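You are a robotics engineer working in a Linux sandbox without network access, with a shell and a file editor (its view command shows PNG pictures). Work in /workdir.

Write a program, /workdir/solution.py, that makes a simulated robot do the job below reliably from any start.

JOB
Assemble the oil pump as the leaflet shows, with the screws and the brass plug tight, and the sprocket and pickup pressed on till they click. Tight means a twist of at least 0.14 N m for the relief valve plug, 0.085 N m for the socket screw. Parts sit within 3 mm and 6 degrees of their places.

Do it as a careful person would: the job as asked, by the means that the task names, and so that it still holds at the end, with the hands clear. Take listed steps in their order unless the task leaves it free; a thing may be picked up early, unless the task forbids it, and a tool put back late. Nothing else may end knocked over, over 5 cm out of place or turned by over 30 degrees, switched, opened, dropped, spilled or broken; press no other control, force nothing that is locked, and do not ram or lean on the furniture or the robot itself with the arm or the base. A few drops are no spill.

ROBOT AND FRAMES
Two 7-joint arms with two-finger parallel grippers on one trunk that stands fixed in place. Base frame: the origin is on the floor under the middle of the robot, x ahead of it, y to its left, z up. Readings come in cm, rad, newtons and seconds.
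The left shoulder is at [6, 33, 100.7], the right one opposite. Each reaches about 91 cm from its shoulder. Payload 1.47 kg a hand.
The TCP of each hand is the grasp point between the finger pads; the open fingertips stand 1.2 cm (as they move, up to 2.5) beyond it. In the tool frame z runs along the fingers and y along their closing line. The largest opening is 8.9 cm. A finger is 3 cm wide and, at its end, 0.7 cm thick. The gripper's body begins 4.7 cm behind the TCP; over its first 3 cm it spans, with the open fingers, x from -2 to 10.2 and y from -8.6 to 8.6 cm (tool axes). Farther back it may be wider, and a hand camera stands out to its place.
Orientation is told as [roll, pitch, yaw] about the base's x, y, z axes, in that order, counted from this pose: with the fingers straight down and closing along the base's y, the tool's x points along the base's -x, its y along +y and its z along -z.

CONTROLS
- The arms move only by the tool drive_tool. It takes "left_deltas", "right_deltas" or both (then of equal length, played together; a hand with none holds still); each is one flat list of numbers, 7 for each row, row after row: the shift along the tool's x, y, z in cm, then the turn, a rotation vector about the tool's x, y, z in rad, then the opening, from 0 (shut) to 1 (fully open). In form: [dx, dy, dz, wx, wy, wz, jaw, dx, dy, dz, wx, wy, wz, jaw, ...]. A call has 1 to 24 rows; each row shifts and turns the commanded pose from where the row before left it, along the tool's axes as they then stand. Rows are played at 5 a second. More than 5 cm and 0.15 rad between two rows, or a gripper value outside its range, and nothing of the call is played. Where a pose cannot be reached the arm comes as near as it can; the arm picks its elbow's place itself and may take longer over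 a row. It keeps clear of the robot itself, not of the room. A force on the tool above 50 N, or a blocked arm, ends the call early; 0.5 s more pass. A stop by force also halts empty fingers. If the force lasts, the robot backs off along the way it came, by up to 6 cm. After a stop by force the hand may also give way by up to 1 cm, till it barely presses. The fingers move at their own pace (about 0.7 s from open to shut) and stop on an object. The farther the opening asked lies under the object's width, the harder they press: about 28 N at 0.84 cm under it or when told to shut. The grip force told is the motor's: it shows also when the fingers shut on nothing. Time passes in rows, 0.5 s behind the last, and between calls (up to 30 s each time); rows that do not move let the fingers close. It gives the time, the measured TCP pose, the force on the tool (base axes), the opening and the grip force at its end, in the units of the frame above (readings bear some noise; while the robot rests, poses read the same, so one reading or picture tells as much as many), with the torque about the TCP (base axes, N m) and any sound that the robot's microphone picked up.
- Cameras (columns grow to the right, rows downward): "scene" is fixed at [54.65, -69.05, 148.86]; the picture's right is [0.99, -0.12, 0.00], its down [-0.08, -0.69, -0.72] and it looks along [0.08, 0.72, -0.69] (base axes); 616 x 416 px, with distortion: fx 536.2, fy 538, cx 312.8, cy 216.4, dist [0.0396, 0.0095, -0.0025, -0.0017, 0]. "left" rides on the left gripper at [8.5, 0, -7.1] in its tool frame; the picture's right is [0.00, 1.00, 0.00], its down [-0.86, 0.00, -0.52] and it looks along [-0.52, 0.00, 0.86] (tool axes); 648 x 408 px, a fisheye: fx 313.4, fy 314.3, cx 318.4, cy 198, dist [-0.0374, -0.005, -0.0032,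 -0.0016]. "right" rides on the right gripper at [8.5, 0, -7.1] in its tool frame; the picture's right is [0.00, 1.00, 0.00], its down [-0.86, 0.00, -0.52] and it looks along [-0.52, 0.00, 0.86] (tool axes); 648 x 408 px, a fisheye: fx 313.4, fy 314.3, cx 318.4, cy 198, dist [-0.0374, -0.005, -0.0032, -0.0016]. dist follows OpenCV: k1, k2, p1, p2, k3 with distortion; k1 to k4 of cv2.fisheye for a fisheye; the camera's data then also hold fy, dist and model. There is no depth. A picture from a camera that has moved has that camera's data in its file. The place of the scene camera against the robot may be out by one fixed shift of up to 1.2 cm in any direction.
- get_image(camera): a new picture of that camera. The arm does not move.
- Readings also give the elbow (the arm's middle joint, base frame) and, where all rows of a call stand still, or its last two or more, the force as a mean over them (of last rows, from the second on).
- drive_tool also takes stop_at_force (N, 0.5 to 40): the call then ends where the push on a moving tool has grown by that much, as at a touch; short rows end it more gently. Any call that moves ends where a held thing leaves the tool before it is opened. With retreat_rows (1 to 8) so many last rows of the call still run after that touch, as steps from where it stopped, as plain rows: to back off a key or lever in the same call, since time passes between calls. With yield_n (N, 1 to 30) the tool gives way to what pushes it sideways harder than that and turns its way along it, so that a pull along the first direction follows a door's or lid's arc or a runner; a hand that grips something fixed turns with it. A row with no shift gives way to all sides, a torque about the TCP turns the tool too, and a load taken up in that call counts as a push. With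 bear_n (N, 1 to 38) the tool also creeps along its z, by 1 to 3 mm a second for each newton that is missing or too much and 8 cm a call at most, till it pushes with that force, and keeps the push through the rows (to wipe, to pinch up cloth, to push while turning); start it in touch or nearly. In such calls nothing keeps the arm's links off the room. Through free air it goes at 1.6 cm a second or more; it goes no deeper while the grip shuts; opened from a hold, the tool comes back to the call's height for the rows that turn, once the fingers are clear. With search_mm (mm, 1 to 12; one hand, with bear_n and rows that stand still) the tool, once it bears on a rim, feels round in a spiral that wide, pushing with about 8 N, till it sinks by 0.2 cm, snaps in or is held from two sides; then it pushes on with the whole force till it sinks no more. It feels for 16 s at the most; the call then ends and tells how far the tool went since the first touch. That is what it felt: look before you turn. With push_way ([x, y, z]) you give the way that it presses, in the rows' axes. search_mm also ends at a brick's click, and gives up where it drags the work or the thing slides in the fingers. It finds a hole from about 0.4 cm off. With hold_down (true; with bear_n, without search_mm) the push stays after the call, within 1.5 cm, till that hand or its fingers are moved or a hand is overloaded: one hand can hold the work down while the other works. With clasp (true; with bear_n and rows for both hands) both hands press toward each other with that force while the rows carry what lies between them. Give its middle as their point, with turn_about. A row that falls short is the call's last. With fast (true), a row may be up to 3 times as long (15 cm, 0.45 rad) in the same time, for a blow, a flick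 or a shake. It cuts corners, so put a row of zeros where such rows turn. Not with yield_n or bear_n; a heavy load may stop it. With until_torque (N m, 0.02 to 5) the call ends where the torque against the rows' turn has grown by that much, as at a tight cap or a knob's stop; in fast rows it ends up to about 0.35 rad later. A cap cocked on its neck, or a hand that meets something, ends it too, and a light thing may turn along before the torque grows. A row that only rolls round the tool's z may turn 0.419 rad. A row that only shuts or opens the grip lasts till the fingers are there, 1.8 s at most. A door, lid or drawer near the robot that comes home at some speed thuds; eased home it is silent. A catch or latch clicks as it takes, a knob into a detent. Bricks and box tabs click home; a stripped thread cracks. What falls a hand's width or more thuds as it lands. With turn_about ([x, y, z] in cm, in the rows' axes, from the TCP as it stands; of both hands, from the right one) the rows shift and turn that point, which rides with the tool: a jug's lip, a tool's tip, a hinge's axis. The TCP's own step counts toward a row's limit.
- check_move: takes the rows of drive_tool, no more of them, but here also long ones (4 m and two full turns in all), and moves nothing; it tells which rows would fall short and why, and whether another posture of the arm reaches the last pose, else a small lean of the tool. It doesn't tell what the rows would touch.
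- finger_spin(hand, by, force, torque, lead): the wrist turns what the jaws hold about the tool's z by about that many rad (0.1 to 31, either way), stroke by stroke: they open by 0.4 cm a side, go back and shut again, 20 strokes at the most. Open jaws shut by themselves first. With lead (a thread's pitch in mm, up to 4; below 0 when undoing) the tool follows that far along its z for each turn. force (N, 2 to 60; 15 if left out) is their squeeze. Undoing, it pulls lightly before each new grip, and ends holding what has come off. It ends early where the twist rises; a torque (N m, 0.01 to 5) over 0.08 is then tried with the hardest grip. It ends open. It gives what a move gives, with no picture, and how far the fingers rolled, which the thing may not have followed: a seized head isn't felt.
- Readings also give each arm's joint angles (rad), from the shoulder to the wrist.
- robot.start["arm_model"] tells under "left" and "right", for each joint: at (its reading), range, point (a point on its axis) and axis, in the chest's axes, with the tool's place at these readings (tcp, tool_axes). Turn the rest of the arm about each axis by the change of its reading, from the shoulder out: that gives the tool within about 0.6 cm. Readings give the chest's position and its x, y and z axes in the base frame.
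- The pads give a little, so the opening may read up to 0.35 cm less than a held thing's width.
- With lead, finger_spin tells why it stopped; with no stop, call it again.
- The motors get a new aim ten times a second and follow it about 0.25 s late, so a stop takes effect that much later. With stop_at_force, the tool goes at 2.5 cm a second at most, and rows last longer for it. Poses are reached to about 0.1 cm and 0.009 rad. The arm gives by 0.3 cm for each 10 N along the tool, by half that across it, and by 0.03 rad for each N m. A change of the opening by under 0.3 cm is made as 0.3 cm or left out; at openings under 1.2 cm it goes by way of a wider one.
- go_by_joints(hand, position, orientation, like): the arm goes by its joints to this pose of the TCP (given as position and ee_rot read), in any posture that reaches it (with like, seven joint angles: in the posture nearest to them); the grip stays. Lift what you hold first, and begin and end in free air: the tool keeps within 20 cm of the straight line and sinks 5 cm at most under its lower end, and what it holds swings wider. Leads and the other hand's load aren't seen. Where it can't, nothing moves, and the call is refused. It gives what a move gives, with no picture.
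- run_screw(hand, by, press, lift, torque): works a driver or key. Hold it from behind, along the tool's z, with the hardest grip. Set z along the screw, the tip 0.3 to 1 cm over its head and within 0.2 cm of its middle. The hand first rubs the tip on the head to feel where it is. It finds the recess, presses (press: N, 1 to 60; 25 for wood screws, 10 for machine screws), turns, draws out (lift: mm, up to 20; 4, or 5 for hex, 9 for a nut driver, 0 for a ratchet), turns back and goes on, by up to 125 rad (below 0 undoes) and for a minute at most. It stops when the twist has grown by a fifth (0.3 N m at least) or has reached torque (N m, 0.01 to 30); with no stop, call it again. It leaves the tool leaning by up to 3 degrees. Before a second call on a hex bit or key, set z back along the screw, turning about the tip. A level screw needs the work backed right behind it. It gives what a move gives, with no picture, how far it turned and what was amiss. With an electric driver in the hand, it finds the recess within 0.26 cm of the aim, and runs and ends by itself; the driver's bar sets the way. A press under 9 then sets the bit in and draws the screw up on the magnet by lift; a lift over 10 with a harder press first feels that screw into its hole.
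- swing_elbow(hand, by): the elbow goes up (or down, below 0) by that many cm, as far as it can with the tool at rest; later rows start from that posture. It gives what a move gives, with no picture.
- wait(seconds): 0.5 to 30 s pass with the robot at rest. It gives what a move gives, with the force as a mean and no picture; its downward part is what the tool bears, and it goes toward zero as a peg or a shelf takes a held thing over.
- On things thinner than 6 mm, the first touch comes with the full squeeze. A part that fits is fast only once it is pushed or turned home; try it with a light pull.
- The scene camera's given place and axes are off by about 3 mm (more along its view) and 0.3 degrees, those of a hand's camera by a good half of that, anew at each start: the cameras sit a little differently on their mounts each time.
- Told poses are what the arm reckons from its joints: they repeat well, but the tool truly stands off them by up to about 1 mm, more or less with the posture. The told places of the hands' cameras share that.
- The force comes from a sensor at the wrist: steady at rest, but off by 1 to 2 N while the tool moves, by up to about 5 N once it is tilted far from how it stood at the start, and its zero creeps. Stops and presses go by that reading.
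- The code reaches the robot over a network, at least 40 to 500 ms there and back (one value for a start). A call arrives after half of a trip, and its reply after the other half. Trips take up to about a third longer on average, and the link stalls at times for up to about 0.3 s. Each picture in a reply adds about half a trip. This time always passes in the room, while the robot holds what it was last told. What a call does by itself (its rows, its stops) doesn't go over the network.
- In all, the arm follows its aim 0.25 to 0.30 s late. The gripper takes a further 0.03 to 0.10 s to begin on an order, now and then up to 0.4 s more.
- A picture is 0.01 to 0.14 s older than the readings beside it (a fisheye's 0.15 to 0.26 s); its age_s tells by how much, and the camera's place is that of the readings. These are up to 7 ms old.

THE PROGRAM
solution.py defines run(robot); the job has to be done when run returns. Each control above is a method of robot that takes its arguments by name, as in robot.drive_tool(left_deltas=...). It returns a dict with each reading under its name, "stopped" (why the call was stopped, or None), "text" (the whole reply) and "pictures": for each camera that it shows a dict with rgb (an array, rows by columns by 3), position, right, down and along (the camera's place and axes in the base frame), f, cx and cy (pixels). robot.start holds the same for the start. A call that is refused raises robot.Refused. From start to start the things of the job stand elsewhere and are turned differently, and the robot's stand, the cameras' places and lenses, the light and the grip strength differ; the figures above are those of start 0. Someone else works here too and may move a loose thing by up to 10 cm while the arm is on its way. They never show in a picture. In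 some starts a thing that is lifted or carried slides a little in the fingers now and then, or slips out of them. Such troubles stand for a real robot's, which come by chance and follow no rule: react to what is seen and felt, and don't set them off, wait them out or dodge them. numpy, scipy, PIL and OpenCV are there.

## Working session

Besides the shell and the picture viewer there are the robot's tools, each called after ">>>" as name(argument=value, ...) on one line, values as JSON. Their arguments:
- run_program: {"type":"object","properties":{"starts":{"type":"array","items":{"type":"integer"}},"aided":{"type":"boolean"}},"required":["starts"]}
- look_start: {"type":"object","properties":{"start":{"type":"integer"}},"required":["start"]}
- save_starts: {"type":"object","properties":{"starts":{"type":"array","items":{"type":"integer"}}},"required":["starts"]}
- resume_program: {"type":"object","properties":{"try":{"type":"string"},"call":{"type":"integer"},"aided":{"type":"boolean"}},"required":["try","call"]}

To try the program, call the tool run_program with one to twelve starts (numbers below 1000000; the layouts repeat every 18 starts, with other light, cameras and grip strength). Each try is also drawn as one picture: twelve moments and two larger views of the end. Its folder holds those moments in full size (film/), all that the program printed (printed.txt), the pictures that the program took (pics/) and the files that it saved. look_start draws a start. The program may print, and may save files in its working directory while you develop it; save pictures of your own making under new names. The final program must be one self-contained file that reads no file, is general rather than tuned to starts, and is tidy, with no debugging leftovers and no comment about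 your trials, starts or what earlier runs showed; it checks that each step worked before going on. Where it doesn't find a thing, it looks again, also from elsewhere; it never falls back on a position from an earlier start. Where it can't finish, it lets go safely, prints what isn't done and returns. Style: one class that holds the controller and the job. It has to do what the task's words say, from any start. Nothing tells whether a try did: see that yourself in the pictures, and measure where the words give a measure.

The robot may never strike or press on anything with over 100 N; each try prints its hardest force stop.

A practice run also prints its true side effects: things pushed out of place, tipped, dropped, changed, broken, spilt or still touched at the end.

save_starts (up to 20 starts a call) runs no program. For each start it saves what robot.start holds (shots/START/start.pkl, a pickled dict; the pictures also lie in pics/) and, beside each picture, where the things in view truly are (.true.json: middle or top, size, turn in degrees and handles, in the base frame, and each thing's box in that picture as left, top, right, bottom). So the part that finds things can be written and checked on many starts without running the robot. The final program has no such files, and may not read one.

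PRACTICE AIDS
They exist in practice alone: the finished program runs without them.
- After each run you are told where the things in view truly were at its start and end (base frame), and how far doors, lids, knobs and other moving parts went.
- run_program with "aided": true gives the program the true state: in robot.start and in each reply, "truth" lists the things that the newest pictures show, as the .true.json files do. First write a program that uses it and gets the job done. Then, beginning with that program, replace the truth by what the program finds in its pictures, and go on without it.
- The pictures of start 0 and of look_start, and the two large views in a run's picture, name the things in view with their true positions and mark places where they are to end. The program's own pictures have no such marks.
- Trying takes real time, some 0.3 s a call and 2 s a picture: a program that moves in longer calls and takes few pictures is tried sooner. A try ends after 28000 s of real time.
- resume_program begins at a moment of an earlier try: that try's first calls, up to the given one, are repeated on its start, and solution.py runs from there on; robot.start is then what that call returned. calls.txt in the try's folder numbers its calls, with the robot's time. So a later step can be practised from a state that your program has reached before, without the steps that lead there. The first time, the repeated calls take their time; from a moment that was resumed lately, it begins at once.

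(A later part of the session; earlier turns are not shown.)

```bash
cd /workdir/dev && cat p1_geom.py && sed -n 1,420p p3_job.py
```

```text
"""Assembles the gear oil pump of the leaflet with two arms and their hand cameras.

Lengths are in cm, angles in rad, forces in N. Each thing has a frame on its vertical axis;
a pose is (x, y, z, yaw) of that frame.
"""
from functools import partial
from itertools import islice, product
from types import SimpleNamespace

import cv2
import numpy as np
from scipy.optimize import least_squares
from scipy.spatial.transform import Rotation

PI = np.pi
UP = np.array([0.0, 0.0, 1.0])

# The robot.
SIDE = {"left": 1, "right": -1}
FULL_OPEN = 8.89
MAX_STRETCH, FULL_STRETCH = 63.3, 63.6
WRIST_RANGE = 2.95
PITCHES = np.radians([0, 18, -18, 30, -30, 45, 60, 72])
REST_JOINTS = [0.28, -0.28, -0.13, 2.23, -0.04, 1.19, 0.16]
BENCH_GUESS, BENCH_EDGE = 74.0, 48.0

# The pump, in the housing's frame: x points at the relief valve tower, z counts from the bench.
FLOOR, DECK, TOWER_TOP, LID = 1.2, 3.4, 5.3, 0.8
SHAFT_TOP, PLUG_TOP, SCREW_TOP, HEAD_TOP = 7.4, 6.75, 5.4, 4.75
TOPS = {"spindle": 3.3, "idler gear": DECK, "drive gear": SHAFT_TOP, "dowel": 4.8, "plunger": 2.3, "spring": 4.5,
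        "plug": PLUG_TOP, "cover": 6.1, "screw": SCREW_TOP, "sprocket": 7.8, "pickup": 10.0}
IDLER_AXIS, DRIVE_AXIS, TOWER_AXIS = (1.62, 0.0), (-1.62, 0.0), (6.6, 0.0)
PICKUP_AXIS = (1.42, -2.1)
DOWEL_HOLES = [(4.4, 0.0), (-4.4, 0.0)]
SCREW_HOLES = [(4.3, 2.5), (-4.3, -2.5), (-4.3, 2.5), (4.3, -2.5)]
TOOTH_PITCH = 2 * PI / 10
PLUG_TWIST, SCREW_TWIST = 0.22, 0.15
STROKE = 5 * PI / 3
KEY_SEAT = np.array([-0.4, 0.0, 9.8])

# The racks and the key's block, each in its own frame.
HOLE_FLOOR = {"pin rack": 0.7, "screw rack": 0.7, "key block": 0.5}
PIN_RACK = {"spindle": [(-2.5, -4.0)], "dowel": [(-2.5, 0.5), (-2.5, 4.5)], "drive gear": [(2.5, -4.0)],
            "spring": [(2.5, 0.5)], "plunger": [(2.5, 4.5)]}
SCREW_RACK = {"screw": [(-2.6, 5.4), (-2.6, 1.8), (-2.6, -1.8), (-2.6, -5.4)], "plug": [(2.4, 4.8)],
              "pickup": [(2.4, -0.4)]}
RACKS = {"pin rack": PIN_RACK, "screw rack": SCREW_RACK, "key block": {"key": [(0.0, 0.0)]}}
RACK_OF = {part: rack for rack, layout in RACKS.items() for part in layout}
LOOSE, WHEELS = ("idler gear", "cover", "sprocket"), ("idler gear", "sprocket")
REVERSIBLE = ("spindle", "dowel", "plunger", "spring", "idler gear")

# The shape of each thing, as upright boxes with round corners: (middle, half sides, rounding, bottom, top).
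SHAPES = {
    "housing": [((0, 0), (4.7, 2.9), 0.5, 0, DECK), (TOWER_AXIS, (0, 0), 1.3, 0, TOWER_TOP)],
    "cover": [((0, 0), (4.7, 2.9), 0.5, 0, LID), (DRIVE_AXIS, (0, 0), 1.2, 0, 2.7), (PICKUP_AXIS, (0, 0), 1.0, 0, 1.6)],
    "pin rack": [((0, 0), (4.8, 6.8), 0, 0, 1.5)],
    "screw rack": [((0, 0), (4.8, 7.3), 0, 0, 1.5)],
    "key block": [((0, 0), (2.5, 2.5), 0, 0, 4.0)],
    "key": [((0, 0), (0, 0), 0.23, 0, 8.8), ((0, 0), (0, 2.8), 0.8, 8.8, 10.4)],
    **{name: [((0, 0), (0, 0), *step) for step in steps] for name, steps in {
        "spindle": [(0.6, 0, 3.0)], "dowel": [(0.4, 0, 2.4)], "plunger": [(0.6, 0, 1.8)], "spring": [(0.6, 0, 2.2)],
        "idler gear": [(1.92, 0, 2.2)], "drive gear": [(0.6, 0, 7.0), (1.92, 0.8, 3.0)],
        "sprocket": [(1.85, 0, 0.4), (1.15, 0, 1.6)], "screw": [(0.25, 0, 1.7), (0.5, 1.7, 2.2)],
        "plug": [(0.6, 0, 0.7), (1.39, 0.7, 2.1)], "pickup": [(0.6, 0, 4.9), (1.2, 4.9, 5.6), (1.7, 5.6, 6.4)]}.items()}}

# How each part is gripped: the axis in its frame, the fingertips' height there, and the width between the pads.
GRIPS = {"spindle": ((0, 0), 2.3, 1.2), "dowel": ((0, 0), 1.5, 0.8), "plunger": ((0, 0), 1.1, 1.2),
         "spring": ((0, 0), 1.3, 1.2), "drive gear": ((0, 0), 5.0, 1.2), "plug": ((0, 0), 1.0, 2.4),
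         "screw": ((0, 0), 1.65, 0.95), "pickup": ((0, 0), 5.65, 3.4), "key": ((0, 0), 7.3, 1.6),
         "idler gear": ((0, 0), 1.3, 3.7), "sprocket": ((0, 0), 0.6, 2.3), "cover": (DRIVE_AXIS, 1.1, 2.4)}


def tallness(name):
    return max(top for *_, top in SHAPES[name])


def unit(v):
    return v / np.linalg.norm(v, axis=-1, keepdims=True)


def wrap(angle, period=2 * PI):
    return (angle + period / 2) % period - period / 2


def heading(angle):
    return np.stack([np.cos(angle), np.sin(angle)], -1)


def spin(yaw):
    c, s = np.cos(yaw), np.sin(yaw)
    return np.array([[c, -s, 0], [s, c, 0], [0, 0, 1]])


def at(pose, xy, z=0.0):
    """The place of a point that is given in a thing's frame."""
    return pose[:3] + spin(pose[3]) @ np.array([xy[0], xy[1], z])


def attitude(yaw, lean=(0, 0)):
    """The axes of a tool that points down, turned by yaw and then leant towards the vector lean."""
    return Rotation.from_rotvec([lean[1], -lean[0], 0]).as_matrix() @ spin(yaw) @ np.diag([-1.0, 1.0, -1.0])


def fingertip(width):
    """How far the fingertips stand beyond the TCP at this opening."""
    return np.sqrt(5.5 ** 2 - (width / 2 - 0.9) ** 2) - 3.0


# An outline is an array of edge points. Each row holds the place, the edge's direction, its
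# outward normal, and the sign of the change in brightness along that normal (0: any change).

def outline(xy, normals, z, sign):
    n = len(xy)
    normals = np.c_[normals, np.zeros(n)]
    return np.c_[xy, np.full(n, z), np.cross(UP, normals), normals, np.full(n, sign)]


def ring(centre, radius, z, count, sign=0, start=0.0, sweep=2 * PI):
    out = heading(start + (np.arange(count) + 0.5) / count * sweep)
    return outline(np.add(centre, radius * out), out, z, sign)


def polygon(corners, z, gap, margin, sign=0, centre=(0, 0)):
    """The sides of a counterclockwise polygon without their ends."""
    sides = []
    for a, b in zip(corners, np.roll(corners, -1, 0)):
        length, way = np.linalg.norm(b - a), unit(b - a)
        steps = np.linspace(margin, length - margin, max(2, round(length / gap)))
        sides.append(outline(centre + a + steps[:, None] * way, np.tile([way[1], -way[0]], (len(steps), 1)), z, sign))
    return np.vstack(sides)


def box(half_x, half_y, z, gap=0.6, sign=0):
    return polygon(np.array([[1, 1], [-1, 1], [-1, -1], [1, -1]]) * [half_x, half_y], z, gap, 0.6, sign)


def hexagon(centre, z):
    return polygon(1.386 * heading(np.arange(6) * PI / 3), z, 0.25, 0.2, centre=centre)


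def teeth(centre, z, count, flank):
    """Both flanks of each tooth; flank lists (radius, half thickness) from the root outwards."""
    flank = np.array(flank)
    middle, way = (flank[1:] + flank[:-1]) / 2, unit(flank[1:] - flank[:-1])
    edges = []
    for k in range(count):
        turn = spin(2 * PI * k / count)[:2, :2]
        for mirror in ([1, 1], [1, -1]):
            edges.append(outline(centre + middle * mirror @ turn.T, way[:, ::-1] * [-1, 1] * mirror @ turn.T, z, 0))
    return np.vstack(edges)


def gear_teeth(centre, z):
    return teeth(centre, z, 10, [(1.3, 0.22), (1.48, 0.245), (1.66, 0.22), (1.84, 0.13)])


def holes(centres, radius, z, count):
    return np.vstack([ring(centre, radius, z, count, 1) for centre in centres])


def plate(z):
    return np.vstack([box(5.21, 3.41, z), holes(SCREW_HOLES, 0.295, z, 10), holes(DOWEL_HOLES, 0.39, z, 12)])


def cover(z):
    return np.vstack([plate(z + LID), holes([DRIVE_AXIS], 0.6, z + 2.63, 14), holes([PICKUP_AXIS], 0.6, z + 1.53, 14)])


OUTLINES = {
    "housing": np.vstack([plate(DECK), ring(IDLER_AXIS, 1.947, DECK, 12, 1, -PI / 2, PI),
                          ring(DRIVE_AXIS, 1.947, DECK, 12, 1, PI / 2, PI), holes([TOWER_AXIS], 0.62, TOWER_TOP, 14),
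                          ring(TOWER_AXIS, 1.29, TOWER_TOP, 16)]),
    "cover": cover(0.0),
    "idler gear": np.vstack([gear_teeth((0, 0), 2.2), ring((0, 0), 0.6, 2.2, 24, 1)]),
    "sprocket": np.vstack([teeth((0, 0), 0.42, 14, [(1.58, 0.19), (1.78, 0.07)]), ring((0, 0), 0.61, 1.5, 20, 1),
                           ring((0, 0), 1.11, 1.53, 14)]),
    **{name: np.vstack([box(*SHAPES[name][0][1], z, 0.35) for z in (0, tallness(name))]) for name in RACKS},
}

# What stands in the racks at the start tells them from each other and shows which way they face.
CONTENTS = {
    "pin rack": np.vstack([ring(PIN_RACK["drive gear"][0], 1.75, 3.7, 20), holes(PIN_RACK["spring"], 0.58, 2.6, 16),
                           holes(PIN_RACK["plunger"], 0.58, 2.3, 16), ring(PIN_RACK["spindle"][0], 0.58, 3.6, 10)]
                          + [ring(centre, 0.4, 3.0, 8) for centre in PIN_RACK["dowel"]]),
    "screw rack": np.vstack([holes(SCREW_RACK["screw"], 0.5, 2.8, 12), hexagon(SCREW_RACK["plug"][0], 2.8),
                             ring(SCREW_RACK["pickup"][0], 1.66, 7.05, 24)]),
    "key block": box(0.8, 3.55, 10.3, 0.3),
}
SYMMETRY = {"idler gear": TOOTH_PITCH, "sprocket": 2 * PI / 14, "key block": PI}


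# Room to move. A block is a box with round corners: (pose, half sides, rounding, bottom, top).

def solid(name, pose):
    return [(np.append(at(pose, middle), pose[3]), *rest) for middle, *rest in SHAPES[name]]


def beside(points, block):
    """How far each point is from the block as seen from above."""
    pose, half, rounding = block[:3]
    local = (points[..., :2] - pose[:2]) @ spin(pose[3])[:2, :2]
    return np.linalg.norm(np.maximum(abs(local) - half, 0), axis=-1) - rounding


def gaps(points, blocks):
    """How far each point is from the nearest block."""
    nearest = np.full(points.shape[:-1], 99.0)
    for block in blocks:
        height = points[..., 2] - block[0][2]
        nearest = np.minimum(nearest, np.maximum(beside(points, block), np.maximum(height - block[4], block[3] - height)))
    return nearest


def underside(name):
    """Points round the lower edges of a thing, in its frame."""
    points = []
    for middle, half, rounding, bottom, _ in SHAPES[name]:
        points.append(ring(middle, rounding, bottom, 12)[:, :3])
        if any(half):
            points.append(box(half[0] + rounding, half[1] + rounding, bottom)[:, :3])
    return np.vstack(points)


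def footprint(name, pose):
    return pose[:3] + underside(name) @ spin(pose[3]).T


def hand_boxes(width):
    """The wrist, the gripper's body, and the fingers with their links, as corner pairs in the tool's frame."""
    gap, tip = width / 2, fingertip(width)
    boxes = [([-4.4, -4.4, -20.0], [4.4, 4.4, -7.7]), ([-2.0, -4.2 - gap, -7.7], [10.2, 4.2 + gap, -4.7])]
    for low, high in (([-1.5, gap, tip - 4.2], [1.5, gap + 0.7, tip]),
                      ([-1.3, gap + 0.5, -4.7], [1.3, gap + 1.5, tip - 1.25]),
                      ([-1.9, gap + 0.4, -4.7], [1.9, gap + 4.2, tip - 3.8])):
        boxes += [(low, high), (np.multiply(low, [1, -1, 1]), np.multiply(high, [1, -1, 1]))]
    return boxes


def hand_points(width):
    return np.vstack([np.stack(np.meshgrid(*[np.linspace(a, b, min(int(abs(b - a) / 0.8) + 2, 7)) for a, b in zip(*corners)]),
                               -1).reshape(-1, 3) for corners in hand_boxes(width)])


def shoulder(hand):
    return np.array([6.0, 33.0 * SIDE[hand], 100.7])


def stretch(hand, tcp, tool):
    """The distance from shoulder to wrist that a pose of the tool takes."""
    arm = tcp - 24.7 * tool[:, 2] - shoulder(hand)
    along = arm @ tool[:, 2]
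    return np.hypot(np.linalg.norm(arm - along[..., None] * tool[:, 2], axis=-1) - 7.6, along)


def outward(hand, point):
    """The yaw in the middle of the wrist's range, at which the camera is on the side away from the shoulder."""
    dx, dy = point[:2] - shoulder(hand)[:2]
    return np.arctan2(dy, dx) + SIDE[hand] * PI


def in_range(hand, point, yaw, period=2 * PI):
    """The yaw nearest to the middle of the wrist's range that differs from yaw by whole periods."""
    return outward(hand, point) + wrap(yaw - outward(hand, point), period)


def stance(hand, tcp, tool):
    """The yaw and lean that give these axes of the tool."""
    lean = tool[:2, 2] / np.sinc(np.arccos(np.clip(-tool[2, 2], -1, 1)) / PI)
    forward = -(attitude(0, -lean) @ attitude(0) @ tool)[:, 0]
    return in_range(hand, tcp, np.arctan2(forward[1], forward[0])), lean


def aim(goal, yaw, lean=(0, 0), local=(0, 0, 0)):
    """A pose of the tool that has its point local at goal."""
    tool = attitude(yaw, lean)
    return SimpleNamespace(goal=goal, yaw=yaw, lean=np.array(lean, float), local=np.array(local, float), tool=tool,
                           tcp=goal - tool @ local)


def raised(target, height):
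    return aim(target.goal + height * UP, target.yaw, target.lean, target.local)


def reaches(hand, target, rise=5.0, limit=MAX_STRETCH):
    """Whether the arm gets to an aim, and to the same aim raised by rise."""
    return (abs(target.yaw - outward(hand, target.tcp)) < 2.7
            and max(stretch(hand, target.tcp + np.outer([0, rise], UP), target.tool)) < limit)


def poise(hand, held, place, yaw):
    """The aim that has a held part upright, with its foot at place and turned to yaw."""
    return aim(place, *stance(hand, place, spin(yaw) @ held.axes.T), held.foot)


def holding(name, tcp, tool, origin, axes, point):
    """How a part sits in the hand once the pads have shut on this point of it."""
    return SimpleNamespace(name=name, foot=(origin - tcp) @ tool - [0, (point - tcp) @ tool[:, 1], 0], axes=tool.T @ axes)


def nearer_hand(point):
    return "left" if point[1] > 0 else "right"


def other(hand):
    return "left" if hand == "right" else "right"


class PumpAssembly:
    """Drives both arms through the leaflet's steps. A step that goes wrong raises RuntimeError."""

    def __init__(self, robot):
        self.robot = robot
        self.state = robot.start
        self.opening = {hand: FULL_OPEN for hand in SIDE}
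        self.mount = {hand: np.zeros(6) for hand in SIDE}
        self.bench = {hand: BENCH_GUESS for hand in SIDE}
        self.held = {hand: None for hand in SIDE}
        self.busy = None
        self.where = {}
        self.stock = {name: list(spots) for layout in RACKS.values() for name, spots in layout.items()}
        self.fitted = []
        self.work_place = None
        self.snaps = 0
        self.last_place = None
        self.last_hole = None
        self.key_aside = np.zeros(2)
        self.random = np.random.default_rng(0)

    # ---------------------------------------------------------------- moving

    def call(self, control, **arguments):
        self.state = getattr(self.robot, control)(**arguments)
        self.snaps += any(sound in str(self.state.get("heard")) for sound in ("snap", "click"))
        for hand, held in self.held.items():
            if held and (self.width(hand) < 0.2 or "left the tool" in str(self.state["stopped"])):
                self.held[hand], self.last_place = None, self.pose(hand)[0]
                raise RuntimeError(f"the {held.name} slipped out of the {hand} hand")

    def pose(self, hand):
        turn = Rotation.from_euler("xyz", self.state[hand + "_ee_rot"]).as_matrix()
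        return np.array(self.state[hand + "_position"], float), turn @ attitude(0)

    def point(self, hand, local):
        tcp, tool = self.pose(hand)
        return tcp + tool @ local

    def wrist(self, hand):
        """The last joint's angle, counted clockwise as seen from above."""
< truncated lines 349-355 >
..., lean

    def width(self, hand):
        return self.state[hand + "_grip_width"]

    def force(self, hand):
        return np.array(self.state.get(hand + "_mean force", self.state[hand + "_contact_force"]))

    def drive(self, hand, rows, **options):
        """Plays rows of shift and turn at the present opening; tells whether they all ran."""
        rows = np.c_[rows, np.full(len(rows), self.opening[hand] / FULL_OPEN)]
        for first in range(0, len(rows), 24):
            self.call("drive_tool", **{hand + "_deltas": rows[first:first + 24].ravel().tolist()}, **options)
            if self.state["stopped"]:
                return False
        return True

    def shift(self, hand, way, step=3.0, **options):
        count = int(np.linalg.norm(way) / step) + 1
        return self.drive(hand, np.tile(np.r_[self.pose(hand)[1].T @ way / count, 0, 0, 0], (count, 1)), **options)

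    def follow(self, hand, route, step=4.0, **options):
        """Moves the TCP in straight lines through a list of aims."""
        tcp, tool = self.pose(hand)
        rows, angles = [], np.hstack(self.stance(hand))
        for target in route:
            turn = np.r_[target.yaw, target.lean] - angles
            count = int(max(np.linalg.norm(target.tcp - tcp) / step, np.linalg.norm(turn) / 0.13)) + 1
            for _ in range(count):
                angles = angles + turn / count
                following = attitude(angles[0], angles[1:])
                rows.append(np.r_[tool.T @ (target.tcp - tcp) / count, Rotation.from_matrix(tool.T @ following).as_rotvec()])
                tool = following
            tcp = target.tcp
        return self.drive(hand, np.array(rows), **options)

    def travel(self, hand, target, ignore=(), hover=False):
        """Goes to an aim: up, across clear of everything, and down unless it is to hover. The other arm first makes way."""
        if self.busy == other(hand):
            self.rest(other(hand))
        self.busy = hand
        start, (yaw, lean) = self.pose(hand)[0], self.stance(hand)
        end, held = target.tcp, self.held[hand]
        body = hand_points(max(self.width(hand), self.opening[hand]))
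        if held:
            body = np.vstack([body, held.foot + skin(held.name) @ held.axes.T])
        shares = np.linspace(0, 1, int(np.linalg.norm(end - start) + 8 * abs(target.yaw - yaw)) + 2)
        swept = np.vstack([(start + s * (end - start)) * [1, 1, 0]
                           + body @ attitude(yaw + s * (target.yaw - yaw), lean + s * (target.lean - lean)).T for s in shares])
        far = np.linalg.norm((end - start)[:2]) > 2.0
        level = self.bench[hand] + (3.3 if far else 0.5) - swept[:, 2].min()
        for block in self.blocks(ignore):
            near = beside(swept, block) < 1.0
            if near.any():
                level = max(level, block[0][2] + block[4] + 0.7 - swept[near, 2].min())
        route = [aim(np.append(start[:2], level), yaw, lean)] if level > start[2] + 0.05 else []
        route.append(raised(target, max(level - end[2], 0)))
        low = end[2] + (body @ target.tool[2]).min() < self.bench[hand] + 3.0
        down = [target] if level > end[2] + 0.05 and not hover else []
        if (not self.follow(hand, route if low else route + down, 2.5 if held else 4.0)
                or low and down and not self.follow(hand, down, 0.5, stop_at_force=8)):
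            raise RuntimeError(f"the {hand} arm was stopped on its way: {self.state['stopped']}")
        if np.linalg.norm(self.pose(hand)[0] - (route + down)[-1].tcp) > 1.0:
            raise RuntimeError(f"the {hand} arm fell short of its aim")

    def settle(self, hand, goal, local, tolerance=0.06):
        """Takes out what the arm's dead band leaves between a point of the tool and its goal."""
        for _ in range(5):
            miss = goal - self.point(hand, local)
            if np.linalg.norm(miss[:2]) < tolerance and abs(miss[2]) < 0.1:
                break
            self.shift(hand, miss * (0.7 if np.linalg.norm(miss) < 0.2 else 1.0), 0.6)

    def descend(self, hand, target):
        """Brings the open fingers down round a thing."""
        self.follow(hand, [raised(target, self.point(hand, target.local)[2] - target.goal[2])], 1.0)
        if not self.follow(hand, [target], 0.5, stop_at_force=10):
            raise RuntimeError(f"the {hand} hand met something on its way down")

    def set_opening(self, hand, opening):
        self.opening[hand] = opening
        self.drive(hand, np.zeros((1, 6)))
        self.call("wait", seconds=0.5)

    def rest(self, hand):
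        busy, self.busy = self.busy, None
        self.travel(hand, aim(np.array([55.0 if self.held[hand] else 48.0, 30.0 * SIDE[hand], 96.0]), SIDE[hand] * PI))
        self.busy = None if busy == hand else busy

    def press(self, hand, local, limit, floor, wiggle=0.0):
        """Pushes a point of the tool down step by step, till it reaches the height floor, something snaps, or
        the force is at its limit. The arm's give is made up for, so that the push stays plumb. With wiggle,
        the tool also turns to and fro by that angle under the load."""
        tcp, tool = self.pose(hand)
        inward, start = unit((shoulder(hand) - tcp) * [1, 1, 0]), tcp + tool @ local
        asked, snaps = np.zeros(6), self.snaps
        pause = np.outer([1, 1, -1, -1, -1, -1, 1, 1, 0, 0] if wiggle else [0, 0], np.r_[0, 0, 0, wiggle / 2 * UP @ tool])
        for _ in range(24):
            force = self.force(hand)
            if self.snaps > snaps or force[2] > limit - 0.5 or self.point(hand, local)[2] < floor:
                break
            down, touching = np.clip(0.07 * (limit - force[2]), 0.08, 0.2 + 0.01 * force[2]), force[2] > 1
            way = touching * (0.36 * down * inward + 0.025 * force * [1, 1, 0]) - down * UP
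            row = np.r_[way @ tool, 0.6 * touching * Rotation.from_matrix(self.pose(hand)[1].T @ tool).as_rotvec()]
            asked += row
            if not self.drive(hand, np.vstack([row, pause if touching else pause[-2:]]), turn_about=list(local)):
                return
        back = np.r_[(self.point(hand, local) - start) @ tool, 0, 0, 0] - asked
        self.drive(hand, np.tile(back / 4, (4, 1)), turn_about=list(local))

    def roll(self, hand, angles, local, **options):
        """Rolls the tool clockwise, as seen from above, about a line through one of its points."""
        return self.drive(hand, np.outer(angles, [0, 0, 0, 0, 0, 1]), turn_about=list(local), **options)

    def twist(self, hand, local, torque):
        """Turns on in small steps till the wrist feels this torque, or the torque grows no more; tells whether
        it came near to it."""
        self.roll(hand, [-0.04, 0, 0], local)
        zero, felt = max(self.state[hand + "_wrist_torque"][2], 0), [0.0] * 4
        while felt[-1] < torque and not felt[-1] <= felt[-4] > 0.8 * torque and len(felt) < 22 and self.wrist(hand) < WRIST_RANGE:
            self.roll(hand, [0.045, 0, 0], local)
            felt.append(self.state[hand + "_wrist_torque"][2] - zero)
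        self.roll(hand, [-0.08], local)
        return max(felt) > 0.8 * torque

    # ---------------------------------------------------------------- looking

    def solids(self, name, pose):
        """The blocks of a thing with all that stands in or on it."""
        parts = [(part, spot, HOLE_FLOOR[name]) for part in RACKS.get(name, []) for spot in self.stock[part]]
        parts += self.fitted if name == "housing" else []
        return solid(name, pose) + [block for part, spot, z in parts for block in solid(part, np.append(at(pose, spot, z), pose[3]))]

    def blocks(self, ignore=()):
        """Everything that stands on the bench now."""
        return [block for name, pose in self.where.items() if name not in ignore for block in self.solids(name, pose)]

    def vacant(self, rack):
        """The place and radius of each empty hole of a rack."""
        return [(spot, SHAPES[part][0][2] + 0.04) for part, spots in RACKS[rack].items() for spot in spots
                if spot not in self.stock[part]]

    def has(self, name, hole=None):
        return sum(part == name and hole in (None, spot) for part, spot, _ in self.fitted)

    def look(self, hand):
        self.call("wait", seconds=0.5)
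        picture = self.robot.get_image(camera=hand)["pictures"][hand]
        image = cv2.GaussianBlur(picture["rgb"].astype(np.float32), (0, 0), 0.6)
        image *= 110 / np.median(image[60:300, 120:520].mean(2))
        tcp, tool = self.pose(hand)
        view = SimpleNamespace(
            hand=hand, image=image, origin=np.array(picture["position"], float), tcp=tcp, tool=tool, width=self.width(hand),
            axes=np.stack([picture["right"], picture["down"], picture["along"]], 1), dist=np.array(picture["dist"]),
            focal=np.array([picture["f"], picture["fy"]]), centre=np.array([picture["cx"], picture["cy"]]))
        return remounted(view, self.mount[hand])

    def unhidden(self, view, edges, pose, blocks):
        """The part of an outline that neither the blocks nor the hand's load hide."""
        if self.held[view.hand]:
            origin, axes = self.held_frame(view.hand)
            blocks = blocks + solid(self.held[view.hand].name, np.append(origin, np.arctan2(axes[1, 0], axes[0, 0])))
        points = placed(edges, pose)[:, None, :3]
        rays = points + unit(view.origin - points) * np.arange(0.3, 12, 0.25)[:, None]
        return edges[gaps(rays, blocks).min(1) > 0]

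    def outline(self, name):
        """The edges that a thing has as it is now."""
        if name in RACKS:
            return np.vstack([OUTLINES[name]] + [holes([spot], radius, tallness(name), 10) for spot, radius in self.vacant(name)])
        return cover(DECK) if name == "housing" and self.has("cover") else OUTLINES[name]

    def match(self, view, name, centre, span, yaws, extra=()):
        """The poses that a thing may have in a view, best first, with the share of its outline that meets edges."""
        edges, near, others, matches = self.outline(name), np.max(span) < 2, self.blocks([name]), []
        sought = edges[edges[:, 2] > 0]
        if near and name in RACKS:
            sought = np.vstack([self.unhidden(view, edges, centre, others + self.solids(name, centre)), sought[:1]])
        for pose, score in search(view, np.vstack([sought, *extra]), self.bench[view.hand], centre, span, yaws,
                                  *((0.1, 1) if near else (0.14, 4))):
            if near or gaps(pose[:3] + 0.2 * UP, others) > 1.0:
                for flip in (0, PI) if name in ("cover", "housing") and np.ptp(yaws) > 6 else (0,):
                    guess = pose + [0, 0, 0, flip]
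                    seen = self.unhidden(view, edges, guess, others + self.solids(name, guess))
                    if len(seen) > len(sought) / 4:
                        found, share = fit(view, seen, guess, [1, 1, 0 if name in WHEELS else 0.2, 0.2])
                        matches.append(SimpleNamespace(name=name, pose=found, share=share, merit=share + score / 2))
        return sorted(matches, key=lambda match: -match.merit)

    def locate(self, view, name):
        """Measures a thing anew, where it was or farther off; tells whether the view shows it."""
        known, any_yaw = self.where[name], all_yaws(name, OUTLINES[name])
        matches = self.match(view, name, known, 1.0, any_yaw if name in WHEELS else known[3] + np.linspace(-0.12, 0.12, 9))
        if not any(match.share > 0.6 for match in matches):
            matches += self.match(view, name, known, 11.0, any_yaw if name in LOOSE else known[3] + np.linspace(-1.4, 1.4, 71))
        matches = [match for match in matches if match.share > (0.55 if name in WHEELS else 0.42)]
        if matches:
            self.where[name] = max(matches, key=lambda match: match.merit).pose
        return bool(matches)

    def glance(self, hand, name, turn=0.0):
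        """Measures a thing from well above it; tells whether that worked."""
        yaw = outward(hand, self.where[name]) + turn
        for back in (5, 9, 13):
            view = aim(at(self.where[name], (0, 0), 19.0) + back * np.append(heading(yaw), 0), yaw, -0.55 * heading(yaw))
            if reaches(hand, view):
                self.travel(hand, view)
                return self.locate(self.look(hand), name)
        return False

    def spot(self, hand, name, anew=False):
        """Measures a thing from where the hand is, else (or anew) from higher up and from the sides, else over the
        whole bench."""
        if (anew or not self.locate(self.look(hand), name)) and not any(self.glance(hand, name, turn) for turn in (0, 1.0, -1.0)):
            del self.where[name]
            self.survey([name])

    def approach(self, hand, name, target, fitting=False):
        """Goes to target(), an aim that depends on where a thing is, and measures the thing from there.
        For fitting, a housing that has strayed from the work place is brought back first."""
        for _ in range(5):
            self.travel(hand, target())
            self.spot(hand, name)
            if fitting and self.strayed(2.5, 0.3):
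                self.bring_housing(other(hand) if self.held[hand] else hand)
            elif np.linalg.norm(target().goal - self.point(hand, target().local)) < 1.0:
                return
        raise RuntimeError(f"the {hand} hand does not get to the {name}")

    def survey(self, names=tuple(OUTLINES)):
        """Looks down on the bench strip by strip and keeps the best match for each of these things."""
        matches, missing = [], list(names)
        for x, strips in ((64.0, (19.0, -23.0, -2.0)), (67.0, (24.0, 9.0, -10.0, -26.0)), (56.0, (17.0, -20.0, -1.0))):
            if not missing:
                return
            for y in strips:
                hand = nearer_hand([x, y])
                self.travel(hand, aim(np.array([x, y, 93.3]), SIDE[hand] * PI, (0.61, 0)))
                view = self.look(hand)
                for name in missing:
                    extra = [CONTENTS[name]] if name in CONTENTS and not self.fitted else []
                    matches += self.match(view, name, [x + 7, y], (20, 16), all_yaws(name, OUTLINES[name]), extra)
            for match in sorted(matches, key=lambda match: (match.name in SYMMETRY, -match.merit)):
                sure = match.merit > (0.83 if match.name in SYMMETRY else 1.05)
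                if sure and match.name in missing and gaps(match.pose[:3] + 0.2 * UP, self.blocks()) > 1.0:
                    self.where[match.name] = match.pose
                    missing.remove(match.name)
        if missing:
            raise RuntimeError("not to be seen: " + ", ".join(missing))

    def calibrate(self, hand):
        """Finds how the hand's camera really sits, from three views of the housing."""
        self.opening[hand] = FULL_OPEN
        for _ in range(3):
            centre, views, poses = at(self.where["housing"], (0.5, 0), 10.0), [], []
```

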